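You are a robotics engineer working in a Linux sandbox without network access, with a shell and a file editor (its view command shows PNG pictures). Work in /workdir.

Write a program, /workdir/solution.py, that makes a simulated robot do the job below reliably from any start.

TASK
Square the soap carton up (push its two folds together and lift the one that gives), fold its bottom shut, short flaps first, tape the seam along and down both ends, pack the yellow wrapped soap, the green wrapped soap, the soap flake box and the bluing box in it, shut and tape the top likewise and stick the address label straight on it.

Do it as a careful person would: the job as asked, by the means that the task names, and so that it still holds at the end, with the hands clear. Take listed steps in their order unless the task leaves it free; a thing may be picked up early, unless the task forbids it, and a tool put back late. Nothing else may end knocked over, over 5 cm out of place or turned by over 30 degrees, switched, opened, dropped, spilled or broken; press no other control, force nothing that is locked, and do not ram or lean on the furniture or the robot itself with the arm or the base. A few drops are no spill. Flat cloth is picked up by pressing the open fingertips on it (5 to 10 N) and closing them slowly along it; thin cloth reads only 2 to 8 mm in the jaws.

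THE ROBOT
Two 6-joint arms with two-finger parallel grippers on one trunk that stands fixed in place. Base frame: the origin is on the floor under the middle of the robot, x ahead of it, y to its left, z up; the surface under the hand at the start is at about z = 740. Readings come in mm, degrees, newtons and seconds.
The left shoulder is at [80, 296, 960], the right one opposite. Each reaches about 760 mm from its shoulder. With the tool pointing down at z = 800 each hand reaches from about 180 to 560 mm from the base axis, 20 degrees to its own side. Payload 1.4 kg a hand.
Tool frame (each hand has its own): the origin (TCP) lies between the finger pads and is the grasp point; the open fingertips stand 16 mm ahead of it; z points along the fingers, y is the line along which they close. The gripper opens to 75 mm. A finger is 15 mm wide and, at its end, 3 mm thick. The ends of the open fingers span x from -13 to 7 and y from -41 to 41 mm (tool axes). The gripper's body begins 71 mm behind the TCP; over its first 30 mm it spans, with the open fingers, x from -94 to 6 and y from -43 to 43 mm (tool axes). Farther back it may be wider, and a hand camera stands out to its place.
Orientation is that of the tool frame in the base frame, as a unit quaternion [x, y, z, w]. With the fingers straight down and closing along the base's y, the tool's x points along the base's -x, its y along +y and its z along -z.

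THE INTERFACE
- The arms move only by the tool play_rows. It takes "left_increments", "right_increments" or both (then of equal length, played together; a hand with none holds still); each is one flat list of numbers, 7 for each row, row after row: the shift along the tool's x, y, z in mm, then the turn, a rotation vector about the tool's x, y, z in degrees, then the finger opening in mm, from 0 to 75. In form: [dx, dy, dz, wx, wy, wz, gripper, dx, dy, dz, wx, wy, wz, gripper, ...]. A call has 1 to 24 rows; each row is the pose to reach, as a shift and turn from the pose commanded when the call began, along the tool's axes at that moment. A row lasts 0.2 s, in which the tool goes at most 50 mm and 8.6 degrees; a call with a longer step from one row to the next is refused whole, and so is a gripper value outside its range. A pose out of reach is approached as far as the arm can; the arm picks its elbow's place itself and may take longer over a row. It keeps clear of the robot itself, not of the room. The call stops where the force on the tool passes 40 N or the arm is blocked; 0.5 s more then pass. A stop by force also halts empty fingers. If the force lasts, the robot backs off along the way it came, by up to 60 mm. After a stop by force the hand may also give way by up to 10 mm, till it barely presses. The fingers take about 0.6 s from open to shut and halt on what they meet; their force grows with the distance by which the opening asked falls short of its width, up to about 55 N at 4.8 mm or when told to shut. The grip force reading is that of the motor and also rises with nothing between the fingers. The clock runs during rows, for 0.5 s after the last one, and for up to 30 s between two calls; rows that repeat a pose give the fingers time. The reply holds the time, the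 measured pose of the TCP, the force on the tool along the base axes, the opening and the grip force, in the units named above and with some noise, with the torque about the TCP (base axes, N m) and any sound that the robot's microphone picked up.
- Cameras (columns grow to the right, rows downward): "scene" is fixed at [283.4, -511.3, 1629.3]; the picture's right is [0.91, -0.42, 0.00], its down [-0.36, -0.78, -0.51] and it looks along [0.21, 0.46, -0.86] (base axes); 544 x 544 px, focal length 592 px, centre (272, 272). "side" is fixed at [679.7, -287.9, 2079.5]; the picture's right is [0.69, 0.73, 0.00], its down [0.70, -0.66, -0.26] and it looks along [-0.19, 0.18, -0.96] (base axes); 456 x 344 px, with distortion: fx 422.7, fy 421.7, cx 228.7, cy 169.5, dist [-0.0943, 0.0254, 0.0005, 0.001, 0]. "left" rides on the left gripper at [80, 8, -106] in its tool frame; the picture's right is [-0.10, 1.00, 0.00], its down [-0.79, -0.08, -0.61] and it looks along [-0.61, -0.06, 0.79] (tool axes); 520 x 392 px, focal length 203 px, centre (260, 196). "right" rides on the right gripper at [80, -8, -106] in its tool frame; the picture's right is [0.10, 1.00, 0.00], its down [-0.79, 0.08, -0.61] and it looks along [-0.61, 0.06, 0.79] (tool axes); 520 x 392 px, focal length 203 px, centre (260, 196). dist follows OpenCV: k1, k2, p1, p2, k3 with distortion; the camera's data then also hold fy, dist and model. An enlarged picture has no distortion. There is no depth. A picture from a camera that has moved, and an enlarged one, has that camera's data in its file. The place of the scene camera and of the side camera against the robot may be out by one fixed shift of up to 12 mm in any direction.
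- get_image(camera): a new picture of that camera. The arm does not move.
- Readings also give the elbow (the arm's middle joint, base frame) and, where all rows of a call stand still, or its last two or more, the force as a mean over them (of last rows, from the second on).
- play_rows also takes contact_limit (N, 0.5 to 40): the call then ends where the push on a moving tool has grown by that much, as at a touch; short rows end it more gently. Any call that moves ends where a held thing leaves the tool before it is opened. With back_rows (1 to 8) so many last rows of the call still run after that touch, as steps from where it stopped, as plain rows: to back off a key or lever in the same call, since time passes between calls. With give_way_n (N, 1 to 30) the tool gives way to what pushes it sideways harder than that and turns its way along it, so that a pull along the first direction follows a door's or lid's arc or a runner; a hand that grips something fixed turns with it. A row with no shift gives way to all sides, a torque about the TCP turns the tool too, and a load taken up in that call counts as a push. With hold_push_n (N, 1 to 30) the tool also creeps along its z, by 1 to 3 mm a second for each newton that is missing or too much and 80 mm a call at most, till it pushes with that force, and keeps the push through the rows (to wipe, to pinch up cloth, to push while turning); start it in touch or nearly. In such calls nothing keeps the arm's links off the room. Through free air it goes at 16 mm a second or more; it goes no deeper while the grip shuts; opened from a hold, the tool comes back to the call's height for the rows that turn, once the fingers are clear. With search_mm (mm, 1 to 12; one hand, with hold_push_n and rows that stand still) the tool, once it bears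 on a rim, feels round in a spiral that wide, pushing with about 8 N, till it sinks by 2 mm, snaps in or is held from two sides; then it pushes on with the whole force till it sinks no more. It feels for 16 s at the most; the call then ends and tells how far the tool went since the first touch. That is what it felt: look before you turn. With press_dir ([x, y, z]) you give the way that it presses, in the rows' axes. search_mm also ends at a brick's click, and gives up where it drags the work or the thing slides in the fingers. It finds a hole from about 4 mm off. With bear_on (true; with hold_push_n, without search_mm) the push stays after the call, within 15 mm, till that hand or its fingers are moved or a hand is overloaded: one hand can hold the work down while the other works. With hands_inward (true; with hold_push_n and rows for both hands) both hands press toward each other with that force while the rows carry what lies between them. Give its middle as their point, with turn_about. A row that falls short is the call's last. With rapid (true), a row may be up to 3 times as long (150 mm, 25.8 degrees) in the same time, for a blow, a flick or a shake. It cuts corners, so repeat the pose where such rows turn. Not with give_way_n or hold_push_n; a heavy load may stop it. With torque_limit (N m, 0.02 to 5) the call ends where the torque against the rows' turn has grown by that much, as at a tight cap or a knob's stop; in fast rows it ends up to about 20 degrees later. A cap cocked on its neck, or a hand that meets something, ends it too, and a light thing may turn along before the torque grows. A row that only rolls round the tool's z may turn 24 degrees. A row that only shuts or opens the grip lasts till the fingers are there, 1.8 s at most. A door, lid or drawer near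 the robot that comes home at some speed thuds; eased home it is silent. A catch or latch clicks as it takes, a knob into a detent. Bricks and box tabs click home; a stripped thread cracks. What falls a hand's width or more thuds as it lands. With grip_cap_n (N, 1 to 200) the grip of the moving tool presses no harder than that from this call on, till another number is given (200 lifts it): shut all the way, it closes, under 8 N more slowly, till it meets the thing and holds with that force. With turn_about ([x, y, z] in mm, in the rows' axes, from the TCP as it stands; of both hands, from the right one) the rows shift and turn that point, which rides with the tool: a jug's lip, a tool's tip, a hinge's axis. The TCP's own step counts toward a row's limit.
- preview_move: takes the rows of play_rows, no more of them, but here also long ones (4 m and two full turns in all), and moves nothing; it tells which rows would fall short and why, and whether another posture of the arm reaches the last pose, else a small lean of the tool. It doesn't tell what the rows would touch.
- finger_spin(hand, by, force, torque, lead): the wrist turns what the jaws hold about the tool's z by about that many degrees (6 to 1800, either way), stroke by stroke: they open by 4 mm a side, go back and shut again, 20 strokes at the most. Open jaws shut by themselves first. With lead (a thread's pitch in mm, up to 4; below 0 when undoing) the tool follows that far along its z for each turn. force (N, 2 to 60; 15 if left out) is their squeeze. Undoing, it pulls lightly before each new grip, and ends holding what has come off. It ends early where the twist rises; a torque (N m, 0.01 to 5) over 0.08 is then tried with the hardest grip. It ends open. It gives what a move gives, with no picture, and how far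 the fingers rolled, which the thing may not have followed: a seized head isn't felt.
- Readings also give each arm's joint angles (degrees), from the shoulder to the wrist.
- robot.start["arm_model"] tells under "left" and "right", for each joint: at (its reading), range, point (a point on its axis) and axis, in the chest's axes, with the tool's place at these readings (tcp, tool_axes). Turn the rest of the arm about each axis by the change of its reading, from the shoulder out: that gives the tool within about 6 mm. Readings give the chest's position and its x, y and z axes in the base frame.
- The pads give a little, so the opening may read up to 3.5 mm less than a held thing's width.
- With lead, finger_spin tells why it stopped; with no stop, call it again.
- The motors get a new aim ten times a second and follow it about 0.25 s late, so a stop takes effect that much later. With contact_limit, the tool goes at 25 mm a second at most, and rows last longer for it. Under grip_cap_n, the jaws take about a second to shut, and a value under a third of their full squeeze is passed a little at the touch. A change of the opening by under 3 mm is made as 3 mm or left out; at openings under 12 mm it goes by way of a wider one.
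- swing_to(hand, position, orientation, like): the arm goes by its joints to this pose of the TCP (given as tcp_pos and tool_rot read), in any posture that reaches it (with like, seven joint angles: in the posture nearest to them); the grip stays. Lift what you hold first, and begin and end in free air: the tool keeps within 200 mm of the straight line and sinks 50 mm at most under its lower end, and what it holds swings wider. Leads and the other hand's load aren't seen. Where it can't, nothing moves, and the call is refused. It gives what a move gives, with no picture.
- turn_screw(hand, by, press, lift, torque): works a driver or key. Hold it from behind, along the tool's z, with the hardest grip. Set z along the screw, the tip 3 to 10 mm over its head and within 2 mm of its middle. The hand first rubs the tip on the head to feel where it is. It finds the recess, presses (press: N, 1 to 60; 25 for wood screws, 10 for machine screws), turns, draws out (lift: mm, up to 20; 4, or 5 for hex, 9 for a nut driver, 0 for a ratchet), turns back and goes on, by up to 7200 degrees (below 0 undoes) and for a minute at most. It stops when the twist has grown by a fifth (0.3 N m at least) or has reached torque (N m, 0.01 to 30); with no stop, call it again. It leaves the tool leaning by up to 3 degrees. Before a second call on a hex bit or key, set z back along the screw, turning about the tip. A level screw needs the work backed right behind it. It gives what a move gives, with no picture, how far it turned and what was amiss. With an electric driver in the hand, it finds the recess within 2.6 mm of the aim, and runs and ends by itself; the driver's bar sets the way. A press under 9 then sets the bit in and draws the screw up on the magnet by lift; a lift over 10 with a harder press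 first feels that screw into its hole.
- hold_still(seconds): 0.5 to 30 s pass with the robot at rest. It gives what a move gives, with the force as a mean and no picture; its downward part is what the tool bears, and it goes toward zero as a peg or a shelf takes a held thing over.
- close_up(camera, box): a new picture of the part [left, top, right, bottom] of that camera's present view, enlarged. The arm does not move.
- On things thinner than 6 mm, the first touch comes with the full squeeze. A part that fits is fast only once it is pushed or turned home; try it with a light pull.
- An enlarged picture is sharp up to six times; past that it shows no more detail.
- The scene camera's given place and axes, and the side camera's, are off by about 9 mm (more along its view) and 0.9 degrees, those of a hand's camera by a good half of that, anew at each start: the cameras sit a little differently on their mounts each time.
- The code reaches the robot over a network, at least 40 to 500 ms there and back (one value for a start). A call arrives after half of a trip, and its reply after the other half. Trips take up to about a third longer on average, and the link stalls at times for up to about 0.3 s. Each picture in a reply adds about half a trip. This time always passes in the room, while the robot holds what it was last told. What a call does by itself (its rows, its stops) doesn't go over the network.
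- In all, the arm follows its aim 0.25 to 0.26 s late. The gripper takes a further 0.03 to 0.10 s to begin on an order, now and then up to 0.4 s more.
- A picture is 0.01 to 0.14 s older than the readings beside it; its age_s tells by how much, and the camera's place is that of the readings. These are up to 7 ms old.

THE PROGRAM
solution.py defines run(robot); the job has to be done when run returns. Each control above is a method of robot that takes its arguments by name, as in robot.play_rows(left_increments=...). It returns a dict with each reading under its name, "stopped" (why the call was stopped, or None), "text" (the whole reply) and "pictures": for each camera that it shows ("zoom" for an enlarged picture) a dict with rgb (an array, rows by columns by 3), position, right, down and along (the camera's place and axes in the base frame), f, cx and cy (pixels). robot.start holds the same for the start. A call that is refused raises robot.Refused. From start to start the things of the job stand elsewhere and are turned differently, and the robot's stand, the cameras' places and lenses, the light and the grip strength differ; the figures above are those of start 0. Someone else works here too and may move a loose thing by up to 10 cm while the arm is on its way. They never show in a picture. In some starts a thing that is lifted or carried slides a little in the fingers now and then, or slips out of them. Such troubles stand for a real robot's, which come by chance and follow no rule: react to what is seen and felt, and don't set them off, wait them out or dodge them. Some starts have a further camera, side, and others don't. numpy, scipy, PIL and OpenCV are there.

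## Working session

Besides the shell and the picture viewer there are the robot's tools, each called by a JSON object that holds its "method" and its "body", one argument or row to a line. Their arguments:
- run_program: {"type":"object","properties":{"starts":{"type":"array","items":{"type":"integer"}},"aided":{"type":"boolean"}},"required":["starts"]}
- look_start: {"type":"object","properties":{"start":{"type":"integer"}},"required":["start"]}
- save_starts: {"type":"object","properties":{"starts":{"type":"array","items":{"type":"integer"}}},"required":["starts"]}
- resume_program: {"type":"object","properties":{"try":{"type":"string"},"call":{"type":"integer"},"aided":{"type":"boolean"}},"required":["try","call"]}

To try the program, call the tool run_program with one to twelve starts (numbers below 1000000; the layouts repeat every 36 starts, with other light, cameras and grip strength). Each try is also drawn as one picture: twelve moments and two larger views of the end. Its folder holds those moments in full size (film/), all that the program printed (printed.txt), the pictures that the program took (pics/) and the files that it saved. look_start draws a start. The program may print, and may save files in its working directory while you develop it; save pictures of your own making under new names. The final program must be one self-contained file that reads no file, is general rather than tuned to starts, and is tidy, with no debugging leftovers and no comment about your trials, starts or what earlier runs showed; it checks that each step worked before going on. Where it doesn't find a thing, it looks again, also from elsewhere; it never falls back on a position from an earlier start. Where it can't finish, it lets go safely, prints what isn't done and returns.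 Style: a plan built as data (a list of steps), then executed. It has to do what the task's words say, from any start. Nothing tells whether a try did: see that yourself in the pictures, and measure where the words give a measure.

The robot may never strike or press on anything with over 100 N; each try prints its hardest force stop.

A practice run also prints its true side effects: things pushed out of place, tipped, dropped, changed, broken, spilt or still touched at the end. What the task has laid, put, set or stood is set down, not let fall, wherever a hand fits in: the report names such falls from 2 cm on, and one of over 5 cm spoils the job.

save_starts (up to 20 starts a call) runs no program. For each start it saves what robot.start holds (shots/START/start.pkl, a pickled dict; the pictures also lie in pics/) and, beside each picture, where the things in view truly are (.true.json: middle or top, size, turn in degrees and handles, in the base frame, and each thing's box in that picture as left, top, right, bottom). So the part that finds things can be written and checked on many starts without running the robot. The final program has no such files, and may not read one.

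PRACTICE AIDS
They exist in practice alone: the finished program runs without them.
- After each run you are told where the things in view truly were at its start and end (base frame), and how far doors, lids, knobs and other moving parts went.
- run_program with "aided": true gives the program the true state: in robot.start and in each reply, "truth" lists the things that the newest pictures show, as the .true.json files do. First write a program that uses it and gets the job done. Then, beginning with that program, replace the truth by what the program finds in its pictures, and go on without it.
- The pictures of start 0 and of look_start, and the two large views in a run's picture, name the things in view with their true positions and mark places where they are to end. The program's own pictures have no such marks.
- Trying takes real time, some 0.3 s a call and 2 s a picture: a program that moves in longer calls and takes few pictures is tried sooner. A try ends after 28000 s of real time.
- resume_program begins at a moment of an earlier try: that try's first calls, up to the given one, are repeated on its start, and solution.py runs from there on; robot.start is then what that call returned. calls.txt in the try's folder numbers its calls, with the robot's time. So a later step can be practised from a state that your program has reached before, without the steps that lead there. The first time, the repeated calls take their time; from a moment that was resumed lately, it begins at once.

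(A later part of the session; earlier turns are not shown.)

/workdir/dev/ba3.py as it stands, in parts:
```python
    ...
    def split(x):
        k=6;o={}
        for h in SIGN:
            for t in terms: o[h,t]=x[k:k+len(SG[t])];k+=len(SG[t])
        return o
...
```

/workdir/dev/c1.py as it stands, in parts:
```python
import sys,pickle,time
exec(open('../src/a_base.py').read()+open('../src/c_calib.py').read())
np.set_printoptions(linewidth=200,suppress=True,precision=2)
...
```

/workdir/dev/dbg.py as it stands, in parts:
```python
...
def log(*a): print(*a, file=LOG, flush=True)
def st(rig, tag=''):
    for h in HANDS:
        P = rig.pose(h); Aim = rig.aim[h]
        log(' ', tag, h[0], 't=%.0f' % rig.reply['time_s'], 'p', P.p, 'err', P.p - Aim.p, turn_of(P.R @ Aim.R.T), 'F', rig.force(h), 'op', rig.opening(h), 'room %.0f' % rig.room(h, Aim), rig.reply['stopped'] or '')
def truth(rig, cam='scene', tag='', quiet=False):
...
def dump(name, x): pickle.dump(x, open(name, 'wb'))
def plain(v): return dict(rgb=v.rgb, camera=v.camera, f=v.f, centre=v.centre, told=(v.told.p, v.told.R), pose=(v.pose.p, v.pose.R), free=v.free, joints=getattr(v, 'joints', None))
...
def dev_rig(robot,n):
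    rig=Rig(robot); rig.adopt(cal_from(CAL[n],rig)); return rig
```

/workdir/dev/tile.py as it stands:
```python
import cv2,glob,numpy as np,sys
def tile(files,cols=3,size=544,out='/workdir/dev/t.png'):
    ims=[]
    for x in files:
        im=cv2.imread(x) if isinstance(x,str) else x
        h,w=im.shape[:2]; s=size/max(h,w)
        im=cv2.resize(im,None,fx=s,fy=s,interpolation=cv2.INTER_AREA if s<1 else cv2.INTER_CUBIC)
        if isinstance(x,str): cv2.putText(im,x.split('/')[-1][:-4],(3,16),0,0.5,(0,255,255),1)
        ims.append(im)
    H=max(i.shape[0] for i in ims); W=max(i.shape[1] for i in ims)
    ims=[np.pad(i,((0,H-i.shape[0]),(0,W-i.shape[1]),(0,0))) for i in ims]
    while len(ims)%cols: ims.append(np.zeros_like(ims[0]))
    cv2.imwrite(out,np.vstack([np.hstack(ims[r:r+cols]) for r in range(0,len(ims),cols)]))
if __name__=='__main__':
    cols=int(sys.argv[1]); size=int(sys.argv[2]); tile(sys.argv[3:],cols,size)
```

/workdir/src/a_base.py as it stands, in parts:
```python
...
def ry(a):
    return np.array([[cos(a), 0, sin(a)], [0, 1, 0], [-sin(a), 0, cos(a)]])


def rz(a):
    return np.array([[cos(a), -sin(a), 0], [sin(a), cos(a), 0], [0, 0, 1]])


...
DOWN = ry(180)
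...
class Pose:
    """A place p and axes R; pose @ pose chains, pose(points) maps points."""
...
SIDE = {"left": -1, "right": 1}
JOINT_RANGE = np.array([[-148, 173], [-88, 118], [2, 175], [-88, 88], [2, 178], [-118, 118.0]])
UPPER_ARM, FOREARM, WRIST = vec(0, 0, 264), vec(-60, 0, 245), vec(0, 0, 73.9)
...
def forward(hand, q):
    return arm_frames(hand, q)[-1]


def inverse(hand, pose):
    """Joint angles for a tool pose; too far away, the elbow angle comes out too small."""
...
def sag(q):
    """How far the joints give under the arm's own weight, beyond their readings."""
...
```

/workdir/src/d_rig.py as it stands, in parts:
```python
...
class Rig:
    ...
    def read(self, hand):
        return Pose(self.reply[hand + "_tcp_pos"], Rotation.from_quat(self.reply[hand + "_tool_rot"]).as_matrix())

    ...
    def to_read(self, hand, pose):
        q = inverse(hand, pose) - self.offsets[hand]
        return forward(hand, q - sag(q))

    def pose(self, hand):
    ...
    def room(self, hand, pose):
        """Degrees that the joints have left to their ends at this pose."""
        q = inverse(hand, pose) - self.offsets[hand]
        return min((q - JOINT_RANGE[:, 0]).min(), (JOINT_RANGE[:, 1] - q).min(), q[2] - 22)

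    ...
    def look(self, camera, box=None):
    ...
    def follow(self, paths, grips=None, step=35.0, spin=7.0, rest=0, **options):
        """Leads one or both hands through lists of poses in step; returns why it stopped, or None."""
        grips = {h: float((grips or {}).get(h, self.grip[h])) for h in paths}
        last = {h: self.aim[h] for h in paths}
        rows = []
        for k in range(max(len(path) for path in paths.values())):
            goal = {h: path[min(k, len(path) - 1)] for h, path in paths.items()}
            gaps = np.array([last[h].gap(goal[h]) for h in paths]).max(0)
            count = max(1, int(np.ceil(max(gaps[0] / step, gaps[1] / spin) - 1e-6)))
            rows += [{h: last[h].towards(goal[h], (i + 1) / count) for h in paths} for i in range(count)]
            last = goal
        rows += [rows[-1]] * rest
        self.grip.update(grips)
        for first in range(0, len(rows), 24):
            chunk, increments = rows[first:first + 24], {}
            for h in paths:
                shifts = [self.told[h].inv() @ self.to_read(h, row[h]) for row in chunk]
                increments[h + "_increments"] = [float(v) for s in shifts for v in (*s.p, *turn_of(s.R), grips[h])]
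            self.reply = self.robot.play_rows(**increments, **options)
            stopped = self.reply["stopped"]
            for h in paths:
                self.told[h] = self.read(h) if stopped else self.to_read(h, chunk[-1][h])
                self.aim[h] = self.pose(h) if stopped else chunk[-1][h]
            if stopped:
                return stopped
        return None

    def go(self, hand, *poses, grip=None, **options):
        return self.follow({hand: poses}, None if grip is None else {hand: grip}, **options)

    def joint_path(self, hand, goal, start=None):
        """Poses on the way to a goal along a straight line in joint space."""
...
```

{"method": "run_program", "body": {
  "starts": [0],
  "aided": true
}}

```text
start 0: the program ran to its end; ended at 35 s after 28 calls; force stops 0; side effects: none; picture: runs/011_start0/film.png
truly, at the start (base frame, mm): soap carton middle [400.0, -65.0, 742.0], turned -90.0 degrees; wrapped soap middle [345.0, 318.0, 759.0], turned -5.0 degrees; soap carton inside top [355.0, -65.0, 828.0], turned -90.0 degrees; wrapped soap middle [252.0, 228.0, 759.0], turned -19.0 degrees; soap flake box middle [425.0, 140.0, 759.0], turned 0.0 degrees; bluing box middle [449.0, 272.0, 756.0], turned -96.0 degrees; address label middle [545.0, 195.0, 815.0], turned -90.0 degrees; soap carton left bottom flap middle [310.0, -30.0, 749.0], turned to 0.0 degrees (shut 90.0, open 0.0); soap carton front bottom flap middle [306.0, -65.0, 742.0], turned to 0.0 degrees (shut 90.0, open 0.0); soap carton left wall middle [400.0, -30.0, 749.0], turned to 2.0 degrees (shut 90.0, open 0.0); soap carton left top flap middle [490.0, -30.0, 749.0], turned to 0.0 degrees (shut 90.0, open 0.0); soap carton back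 bottom flap middle [306.0, -235.0, 752.0], turned to 0.0 degrees (shut 90.0, open 0.0); soap carton front top flap middle [494.0, -65.0, 742.0], turned to 0.0 degrees (shut 90.0, open 0.0); soap carton back wall middle [400.0, -235.0, 752.0], turned to 178.0 degrees (shut 90.0, open 0.0); soap carton right bottom flap middle [310.0, -270.0, 745.0], turned to -0.0 degrees (shut 90.0, open 0.0); label feeder middle [571.0, 195.0, 777.0], turned -90.0 degrees
truly, at the end (base frame, mm): soap carton middle [400.0, -65.0, 742.0], turned -90.0 degrees; wrapped soap middle [345.0, 318.0, 759.0], turned -5.0 degrees; soap carton inside top [355.0, -65.0, 828.0], turned -90.0 degrees; wrapped soap middle [252.0, 228.0, 759.0], turned -19.0 degrees; soap flake box middle [425.0, 140.0, 759.0], turned 0.0 degrees; bluing box middle [449.0, 272.0, 756.0], turned -96.0 degrees; address label middle [545.0, 195.0, 815.0], turned -90.0 degrees; label feeder middle [571.0, 195.0, 777.0], turned -90.0 degrees; soap carton left wall middle [400.0, -30.0, 749.0], turned to 2.0 degrees (shut 90.0, open 0.0); soap carton front top flap middle [494.0, -65.0, 742.0], turned to 0.0 degrees (shut 90.0, open 0.0); soap carton left top flap middle [490.0, -30.0, 749.0], turned to 0.0 degrees (shut 90.0, open 0.0); soap carton back wall middle [400.0, -235.0, 752.0], turned to 178.0 degrees (shut 90.0, open 0.0); soap carton front bottom flap middle [306.0, -65.0, 742.0], turned to 0.0 degrees (shut 90.0, open 0.0); soap carton back top flap middle [494.0, -235.0, 752.0], turned to 0.0 degrees (shut 90.0, open 0.0); soap carton left bottom flap middle [310.0, -30.0, 749.0], turned to 0.0 degrees (shut 90.0, open 0.0); soap carton right wall middle [400.0, -270.0, 745.0], turned to 2.0 degrees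 (shut 90.0, open 0.0)
truly, parts that move: soap carton left bottom flap turns from 90 (shut) to 0 (open) degrees: 0 at the start, 0 to 0 on the way, 0 at the end; soap carton front bottom flap turns from 90 (shut) to 0 (open) degrees: 0 at the start, 0 to 0 on the way, 0 at the end; soap carton left wall turns from 90 (shut) to 0 (open) degrees: 2 at the start, 2 to 2 on the way, 2 at the end; soap carton left top flap turns from 90 (shut) to 0 (open) degrees: 0 at the start, 0 to 0 on the way, 0 at the end; soap carton back bottom flap turns from 90 (shut) to 0 (open) degrees: 0 at the start, 0 to 0 on the way, 0 at the end; soap carton front top flap turns from 90 (shut) to 0 (open) degrees: 0 at the start, 0 to 0 on the way, 0 at the end; soap carton back wall turns from 90 (shut) to 0 (open) degrees: 178 at the start, 178 to 178 on the way, 178 at the end; soap carton right bottom flap turns from 90 (shut) to 0 (open) degrees: -0 at the start, -0 to -0 on the way, -0 at the end
```

```bash
cd /workdir; N=7 ./last 4 480 . 17; python3 dev/tile.py 4 480 $(ls runs/011*/pics/*.png | grep -v 000_ | sed 13d)
```

```text
13:43:56
runs/011_start0
   r t=24 p [ 438.8 -107.3  909.8] err [ 88.8 362.7  79.8] [-4.2 -0.9  0.1] F [3.8 1.3 0.5] op 75.1 room 38 
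TRUTH  [400.0, -65.0, 742.0] -90.0 0 {'bbf': 0.0, 'btf': 0.0, 'back wall': 178.0, 'fbf': 0.0, 'ftf': 0.0, 'lbf': 0.0, 'ltf': 0.0, 'left wall': 2.0, 'right wall': 2.0}
None ['soap carton', 'wrapped soap', 'inside', 'soap flake box', 'bluing box', 'address label', 'left wall', 'front top flap', 'left top flap', 'back wall', 'front bottom flap', 'back top flap', 'left bottom flap', 'righ
   l t=29 p [495.4 196.8 884. ] err [-4.6  1.8  4. ] [-0.6  0.7 -0.2] F [-6.3  1.9 -1.1] op 75.1 room 26 
   r t=29 p [ 438.7 -107.3  909.8] err [ 88.7 362.7  79.8] [-4.2 -0.9  0.1] F [4.  1.5 1. ] op 75.1 room 38 
   l t=34 p [521.3 222.5 854.3] err [1.3 2.5 4.3] [ 0.3 -0.9  0.4] F [-1.8  0.9  0.1] op 75.1 room 14 
   r t=34 p [ 438.5 -107.3  909.8] err [ 88.5 362.7  79.8] [-4.2 -0.9  0.1] F [3.4 1.3 0.3] op 75.1 room 38 
```

View /workdir/dev/t.png

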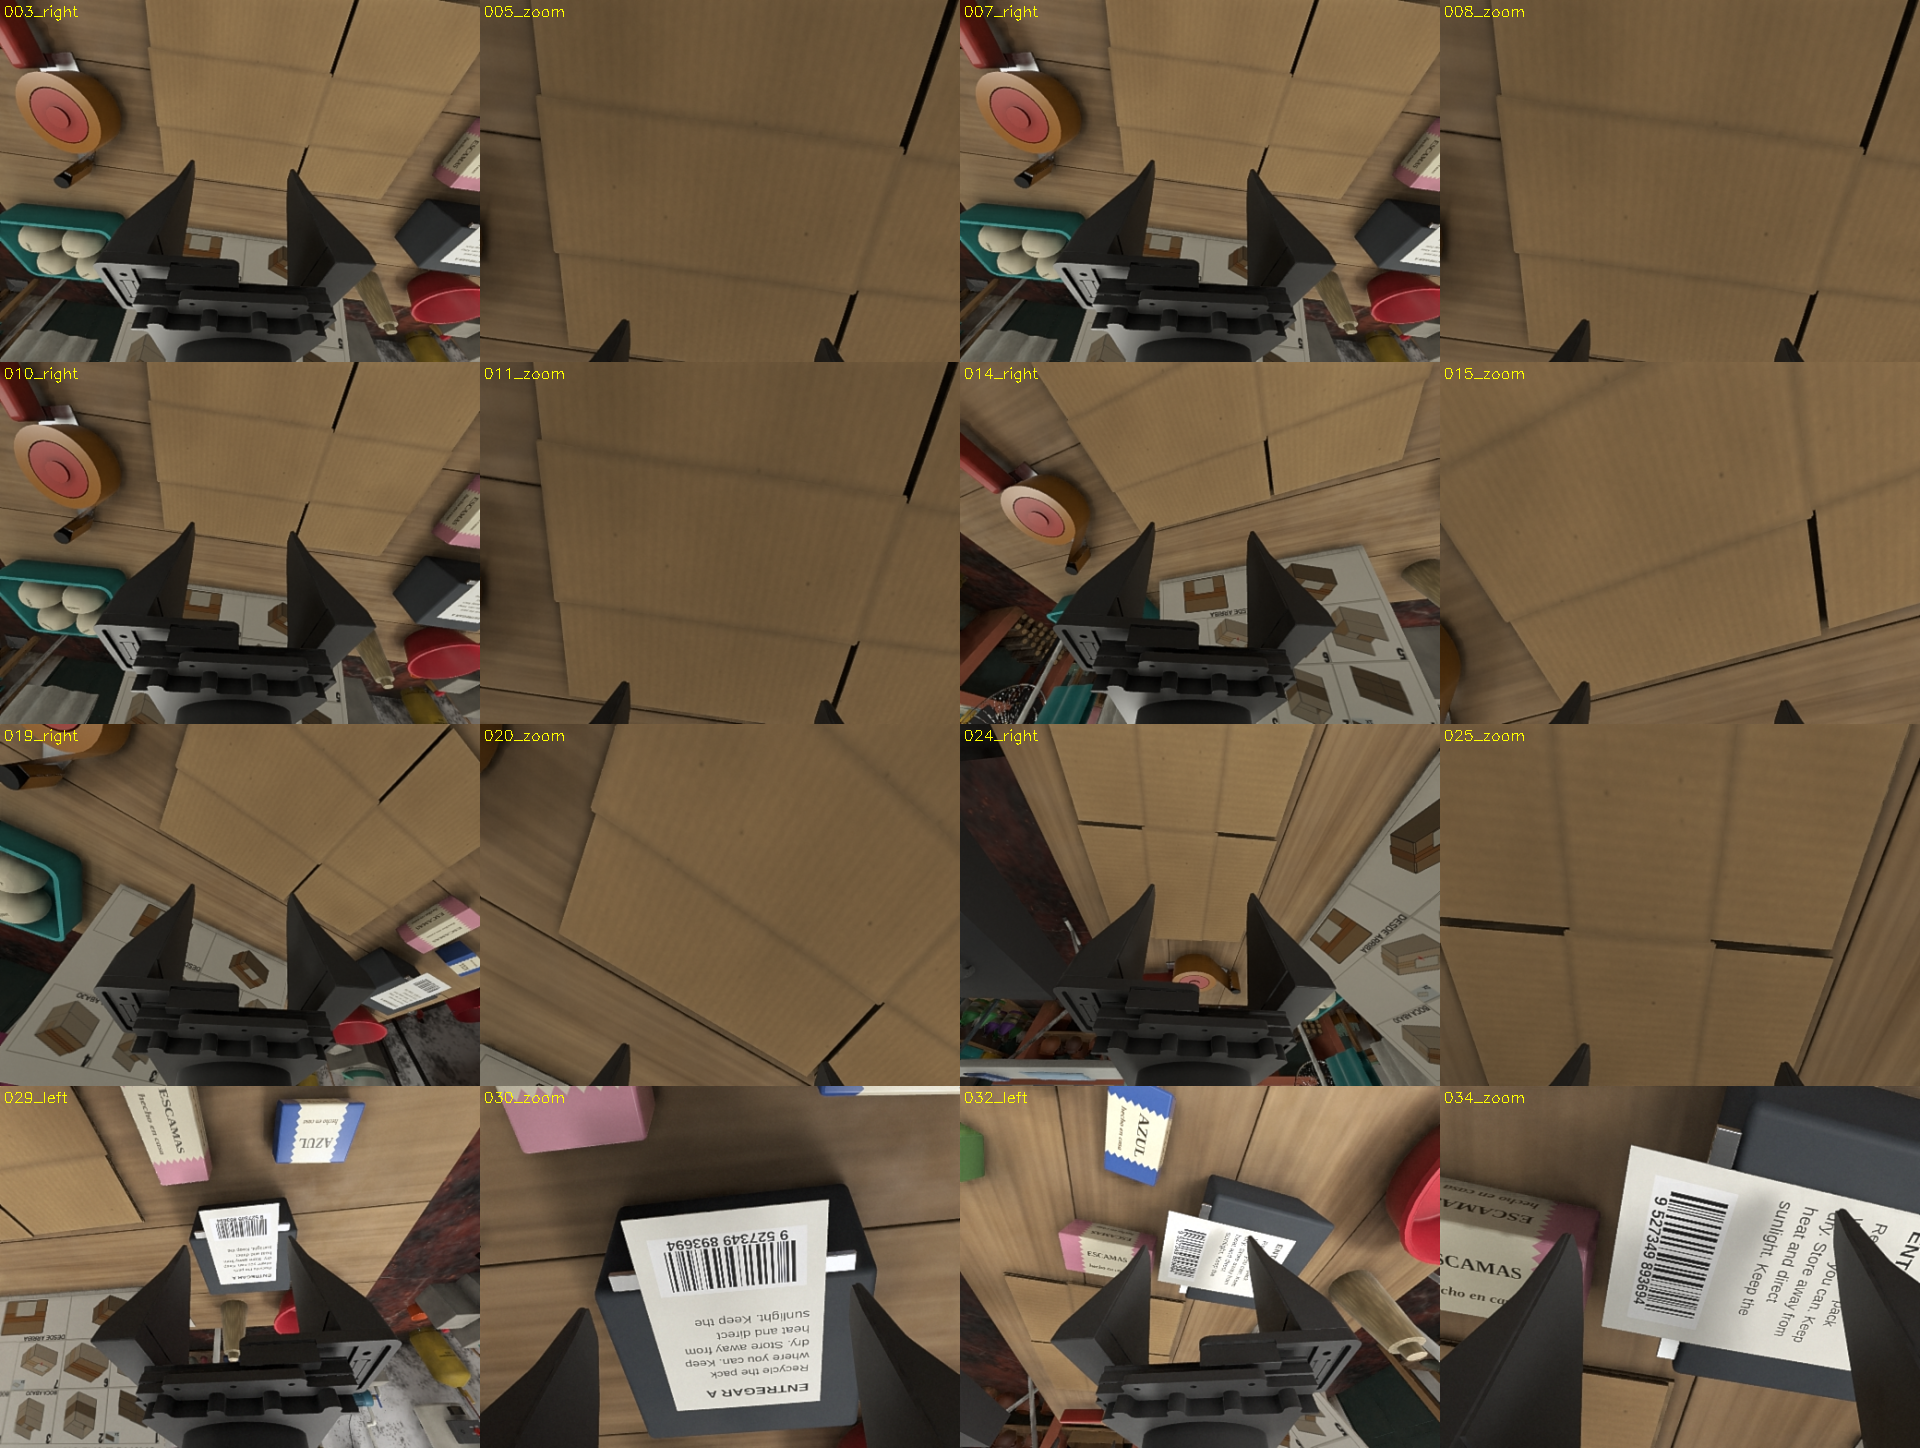

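```bash
cd /workdir; python3 - <<'E'
s=open('src/d_rig.py').read()
s=s.replace('''        q = inverse(hand, pose) - self.offsets[hand]
        return forward(hand, q - sag(q))
''','''        q = inverse(hand, pose) - self.offsets[hand]
        return forward(hand, np.clip(q - sag(q), SAFE_RANGE[:, 0], SAFE_RANGE[:, 1]))
''')
s=s.replace('''        return min((q - JOINT_RANGE[:, 0]).min(), (JOINT_RANGE[:, 1] - q).min(), q[2] - 22)''','''        return min((q - SAFE_RANGE[:, 0]).min(), (SAFE_RANGE[:, 1] - q).min())''')
s=s.replace('''            stopped = self.reply["stopped"]
''','''            stopped = self.reply["stopped"] or next((k for k in self.reply if "short" in k), None)
            if stopped: log('STOP', stopped, [l for l in self.reply["text"].split(chr(10)) if not l.startswith(('left_', 'right_', 'chest', 'time')) and 'allow a turn' not in l])  # DEV
''')
open('src/d_rig.py','w').write(s)
s=open('src/a_base.py').read()
s=s.replace('''JOINT_RANGE = np.array([[-148, 173], [-88, 118], [2, 175], [-88, 88], [2, 178], [-118, 118.0]])''','''SAFE_RANGE = np.array([[-100, 120], [-60, 110], [24, 168], [-86, 86], [5, 175], [-116, 116.0]])''')
open('src/a_base.py','w').write(s)
E
cat > dev/e6.py <<'E'
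def run(robot):
    rig=dev_rig(robot,0); V=[]
    for p,R in [((400,-490,850),DOWN),((500,-490,840),DOWN),((320,-500,840),ry(10)@DOWN),((470,-430,830),rz(-90)@DOWN),((500,-530,840),rz(80)@DOWN),((350,-450,830),rz(-90)@DOWN)]:
        P=Pose(p,R); rig.go('right',*rig.joint_path('right',P),rest=2); st(rig)
        v=rig.look('right'); V.append(plain(v)); z=rig.look('right',(130,0,390,196)); V.append(plain(z))
    D=truth(rig,'right'); log(D.get('red tape gun'))
    dump('v.pkl',V)
    rig.reply=robot.play_rows(right_increments=[x for i in range(1,9) for x in (-40*i,0,-20*i,0,0,0,75)]); log(rig.reply['text'],list(rig.reply))
E
./mk dev/e6.py
```

```text
13:44:25
```

{"method": "run_program", "body": {
  "starts": [0],
  "aided": true
}}

```text
start 0: the program ran to its end; ended at 42 s after 23 calls; force stops 0; side effects: none; picture: runs/012_start0/film.png
truly, at the start (base frame, mm): soap carton middle [400.0, -65.0, 742.0], turned -90.0 degrees; wrapped soap middle [345.0, 318.0, 759.0], turned -5.0 degrees; soap carton inside top [355.0, -65.0, 828.0], turned -90.0 degrees; wrapped soap middle [252.0, 228.0, 759.0], turned -19.0 degrees; soap flake box middle [425.0, 140.0, 759.0], turned 0.0 degrees; bluing box middle [449.0, 272.0, 756.0], turned -96.0 degrees; address label middle [545.0, 195.0, 815.0], turned -90.0 degrees; soap carton left bottom flap middle [310.0, -30.0, 749.0], turned to 0.0 degrees (shut 90.0, open 0.0); soap carton front bottom flap middle [306.0, -65.0, 742.0], turned to 0.0 degrees (shut 90.0, open 0.0); soap carton left wall middle [400.0, -30.0, 749.0], turned to 2.0 degrees (shut 90.0, open 0.0); soap carton left top flap middle [490.0, -30.0, 749.0], turned to 0.0 degrees (shut 90.0, open 0.0); soap carton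 back bottom flap middle [306.0, -235.0, 752.0], turned to 0.0 degrees (shut 90.0, open 0.0); soap carton front top flap middle [494.0, -65.0, 742.0], turned to 0.0 degrees (shut 90.0, open 0.0); soap carton back wall middle [400.0, -235.0, 752.0], turned to 178.0 degrees (shut 90.0, open 0.0); soap carton right bottom flap middle [310.0, -270.0, 745.0], turned to -0.0 degrees (shut 90.0, open 0.0); label feeder middle [571.0, 195.0, 777.0], turned -90.0 degrees
truly, at the end (base frame, mm): soap carton middle [400.0, -65.0, 742.0], turned -90.0 degrees; wrapped soap middle [345.0, 318.0, 759.0], turned -5.0 degrees; soap carton inside top [355.0, -65.0, 828.0], turned -90.0 degrees; wrapped soap middle [252.0, 228.0, 759.0], turned -19.0 degrees; soap flake box middle [425.0, 140.0, 759.0], turned 0.0 degrees; bluing box middle [449.0, 272.0, 756.0], turned -96.0 degrees; address label middle [545.0, 195.0, 815.0], turned -90.0 degrees; red tape gun middle [409.0, -486.0, 769.0], turned 10.0 degrees; label feeder middle [571.0, 195.0, 777.0], turned -90.0 degrees; soap carton left bottom flap middle [310.0, -30.0, 749.0], turned to 0.0 degrees (shut 90.0, open 0.0); soap carton left wall middle [400.0, -30.0, 749.0], turned to 2.0 degrees (shut 90.0, open 0.0); soap carton front bottom flap middle [306.0, -65.0, 742.0], turned to 0.0 degrees (shut 90.0, open 0.0); soap carton left top flap middle [490.0, -30.0, 749.0], turned to 0.0 degrees (shut 90.0, open 0.0); soap carton right bottom flap middle [310.0, -270.0, 745.0], turned to -0.0 degrees (shut 90.0, open 0.0); laundry soap ball middle [723.0, -625.0, 780.0], turned -10.0 degrees; soap carton right wall middle [400.0, -270.0, 745.0], turned to 2.0 degrees (shut 90.0, open 0.0)
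truly, parts that move: soap carton left bottom flap turns from 90 (shut) to 0 (open) degrees: 0 at the start, 0 to 0 on the way, 0 at the end; soap carton front bottom flap turns from 90 (shut) to 0 (open) degrees: 0 at the start, 0 to 0 on the way, 0 at the end; soap carton left wall turns from 90 (shut) to 0 (open) degrees: 2 at the start, 2 to 2 on the way, 2 at the end; soap carton left top flap turns from 90 (shut) to 0 (open) degrees: 0 at the start, 0 to 0 on the way, 0 at the end; soap carton back bottom flap turns from 90 (shut) to 0 (open) degrees: 0 at the start, 0 to 0 on the way, 0 at the end; soap carton front top flap turns from 90 (shut) to 0 (open) degrees: 0 at the start, 0 to 0 on the way, 0 at the end; soap carton back wall turns from 90 (shut) to 0 (open) degrees: 178 at the start, 178 to 178 on the way, 178 at the end; soap carton right bottom flap turns from 90 (shut) to 0 (open) degrees: -0 at the start, -0 to -0 on the way, -0 at the end
```

```bash
cd /workdir; ./last 4 480 . 13 | grep -v '^left_\| l t='; python3 dev/tile.py 4 480 $(ls runs/012*/pics/*.png | grep -v 000_ | head -12)
```

```text
13:45:42
runs/012_start0
   r t=7 p [ 398.5 -491.4  856. ] err [-1.5 -1.4  6. ] [-0.4 -0.4 -0.4] F [-2.2  1.5  0.4] op 75.1 room 23 
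   r t=10 p [ 496.7 -493.2  823.2] err [ -3.3  -3.2 -16.8] [0.4 1.3 0.2] F [ 2.9 -1.6 -0.2] op 75.1 room -2 
   r t=15 p [ 312.6 -493.2  831.9] err [-7.4  6.8 -8.1] [ 1.5  1.4 -0.3] F [ 1.4 -0.1 -1.6] op 75.1 room 23 
   r t=20 p [ 466.6 -433.3  833.7] err [-3.4 -3.3  3.7] [-0.5  0.1  0.1] F [-5.7  1.7 -0.1] op 75.1 room 24 
   r t=30 p [ 498.6 -532.5  843.4] err [-1.4 -2.5  3.4] [-0.2 -0.3 -1. ] F [-6.4  2.5 -0.8] op 75.1 room 14 
   r t=38 p [ 349.5 -449.1  827.1] err [-0.5  0.9 -2.9] [0.4 0.4 0.5] F [ 3.  -1.7 -0.7] op 75.1 room 37 
TRUTH  [400.0, -65.0, 742.0] -90.0 0 {'bbf': 0.0, 'btf': 0.0, 'back wall': 178.0, 'lbf': 0.0, 'rbf': -0.0, 'rtf': -0.0, 'right wall': 2.0}
{'name': 'red tape gun', 'centre': [409.0, -486.0, 769.0], 'size': [307.0, 125.0, 58.0], 'yaw': 10.0, 'tilt': 0, 'foot_top_z': [740.0, 798.0], 'handles': [[320.0, -519.0, 769.0]]}
time_s: 41.5
right_tcp_pos: [329.8, -640.3, 924.5]
right_tool_rot: [0.739, 0.674, -0.002, -0.023]
right_ft_force: [0.1, 0.4, 0.8]
right_moment: [0.07, -0.03, -0.05]
right_opening: 75.1
right_gripper_force: 0.0
right_joint angles: [-55.1, 52.4, 0.0, 41.8, 88.5, 90.5, 40.2]
right_elbow: [191.1, -488.0, 1121.1]
right hand out of reach, approached as far as the arm can: row 5 (row 5: joint 4 at its end (1 is at the shoulder); short by 8.0 mm and 0.0 degrees)
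right joints allow a turn about the tool's z of: [70.0, 0.0]
chest position: [-0.1, -0.1, 960.1]
chest axes: [[1.0, -0.0001, 0.0], [0.0001, 1.0, 0.0], [0.0, 0.0, 1.0]] ['stopped', 'text', 'time_s', 'left_tcp_pos', 'left_tool_rot', 'left_ft_force', 'left_moment', 'left_opening', 'left_gripper_force', 'left_joint angl
```

View /workdir/dev/t.png

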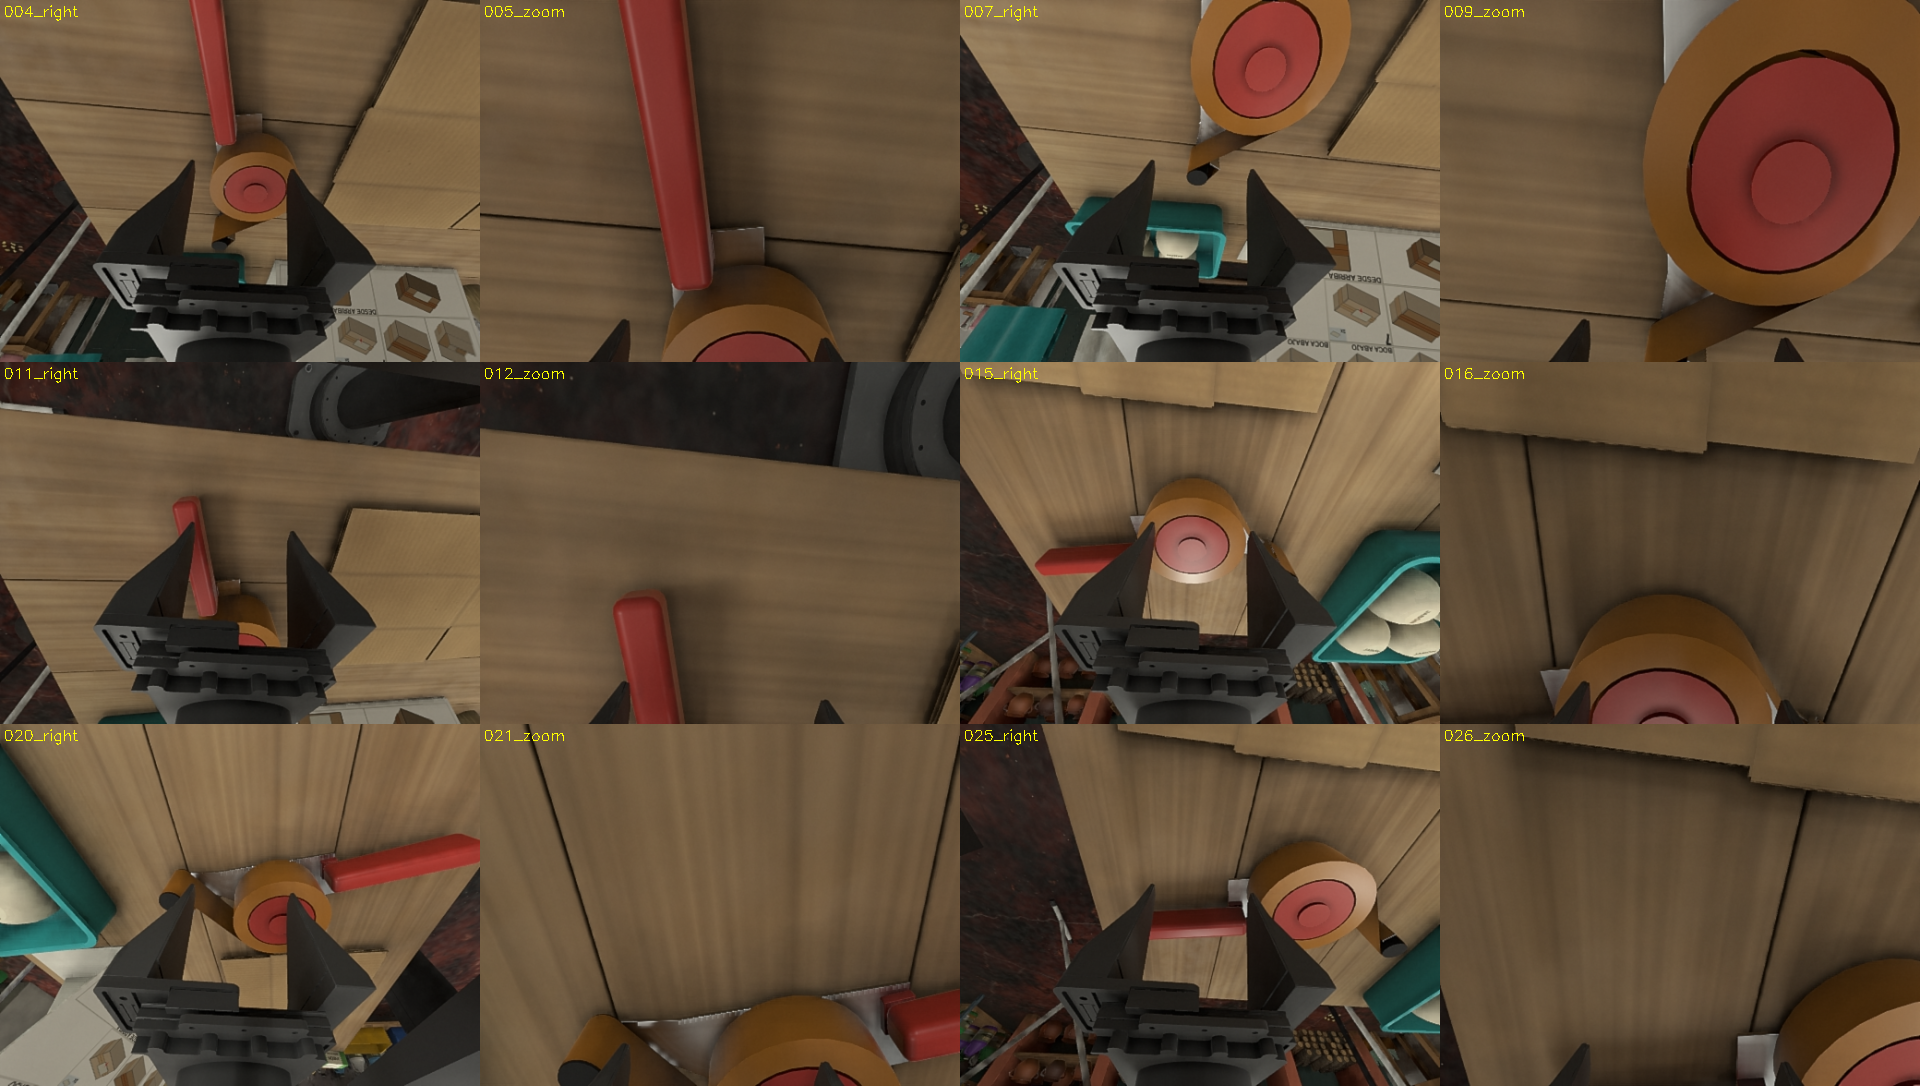

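```bash
cd /workdir && ls -la . src dev runs | head -100
```

```text
.:
total 76
drwxr-xr-x  9 agent agent  4096 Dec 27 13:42 .
drwxr-xr-x 22 root  root   4096 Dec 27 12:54 ..
drwxr-xr-x  2 agent agent  4096 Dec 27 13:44 __pycache__
drwxr-xr-x  2 agent agent  4096 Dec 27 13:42 dev
-rwxr-xr-x  1 agent agent   269 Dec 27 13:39 last
-rwxr-xr-x  1 agent agent   117 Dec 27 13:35 mk
drwxr-xr-x  2 agent agent  4096 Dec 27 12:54 pics
drwxr-xr-x 14 agent agent  4096 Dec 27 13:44 runs
drwxr-xr-x 38 agent agent  4096 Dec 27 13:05 shots
-rw-r--r--  1 agent agent 25990 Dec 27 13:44 solution.py
drwxr-xr-x  2 agent agent  4096 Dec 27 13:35 src
drwxr-xr-x  3 agent agent  4096 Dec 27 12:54 start0

dev:
total 17396
drwxr-xr-x 2 agent agent    4096 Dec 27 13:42 .
drwxr-xr-x 9 agent agent    4096 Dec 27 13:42 ..
-rw-r--r-- 1 agent agent  177893 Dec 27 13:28 007_start0.free
-rw-r--r-- 1 agent agent  500546 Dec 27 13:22 007_start0.trk
-rw-r--r-- 1 agent agent  176109 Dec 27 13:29 007_start21.free
-rw-r--r-- 1 agent agent  476355 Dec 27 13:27 007_start21.trk
-rw-r--r-- 1 agent agent    4708 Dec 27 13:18 ba.py
-rw-r--r-- 1 agent agent    1102 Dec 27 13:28 ba2.py
-rw-r--r-- 1 agent agent    3549 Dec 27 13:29 ba3.py
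-rw-r--r-- 1 agent agent     992 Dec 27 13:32 c1.py
-rw-r--r-- 1 agent agent    2493 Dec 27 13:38 dbg.py
-rw-r--r-- 1 agent agent     878 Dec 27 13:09 e1.py
-rw-r--r-- 1 agent agent     471 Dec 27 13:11 e2.py
-rw-r--r-- 1 agent agent    1065 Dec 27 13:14 e3.py
-rw-r--r-- 1 agent agent     386 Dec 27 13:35 e4.py
-rw-r--r-- 1 agent agent    1016 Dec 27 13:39 e5.py
-rw-r--r-- 1 agent agent     631 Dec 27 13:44 e6.py
-rw-r--r-- 1 agent agent    4269 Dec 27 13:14 k.py
-rw-r--r-- 1 agent agent    1178 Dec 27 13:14 kin.py
-rw-r--r-- 1 agent agent    3091 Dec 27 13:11 lib0.py
-rw-r--r-- 1 agent agent       0 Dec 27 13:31 log.txt
-rw-r--r-- 1 agent agent 4501222 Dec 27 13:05 m0.png
-rw-r--r-- 1 agent agent 4452395 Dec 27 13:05 m1.png
-rw-r--r-- 1 agent agent 4505503 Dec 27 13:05 m2.png
-rw-r--r-- 1 agent agent     753 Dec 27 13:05 mont.py
-rw-r--r-- 1 agent agent     723 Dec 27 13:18 o1.py
-rw-r--r-- 1 agent agent 2255193 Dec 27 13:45 t.png
-rw-r--r-- 1 agent agent  659319 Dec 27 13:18 t2.png
-rw-r--r-- 1 agent agent     828 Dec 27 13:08 tile.py
-rw-r--r-- 1 agent agent    1362 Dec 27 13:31 tips.py
-rw-r--r-- 1 agent agent     795 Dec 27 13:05 truth.py

runs:
total 56
drwxr-xr-x 14 agent agent 4096 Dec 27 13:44 .
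drwxr-xr-x  9 agent agent 4096 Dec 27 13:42 ..
drwxr-xr-x  4 agent agent 4096 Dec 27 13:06 003_start6
drwxr-xr-x  4 agent agent 4096 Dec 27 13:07 004_start3
drwxr-xr-x  4 agent agent 4096 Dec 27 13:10 005_start0
drwxr-xr-x  4 agent agent 4096 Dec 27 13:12 006_start21
drwxr-xr-x  4 agent agent 4096 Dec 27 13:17 007_start0
drwxr-xr-x  4 agent agent 4096 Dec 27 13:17 007_start21
drwxr-xr-x  4 agent agent 4096 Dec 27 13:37 008_start0
drwxr-xr-x  4 agent agent 4096 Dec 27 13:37 008_start9
drwxr-xr-x  4 agent agent 4096 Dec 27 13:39 009_start0
drwxr-xr-x  4 agent agent 4096 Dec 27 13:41 010_start0
drwxr-xr-x  4 agent agent 4096 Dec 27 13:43 011_start0
drwxr-xr-x  4 agent agent 4096 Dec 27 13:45 012_start0

src:
total 36
drwxr-xr-x 2 agent agent  4096 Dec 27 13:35 .
drwxr-xr-x 9 agent agent  4096 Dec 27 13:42 ..
-rw-r--r-- 1 agent agent  4531 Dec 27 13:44 a_base.py
-rw-r--r-- 1 agent agent 11723 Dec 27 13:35 c_calib.py
-rw-r--r-- 1 agent agent  6612 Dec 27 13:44 d_rig.py
```

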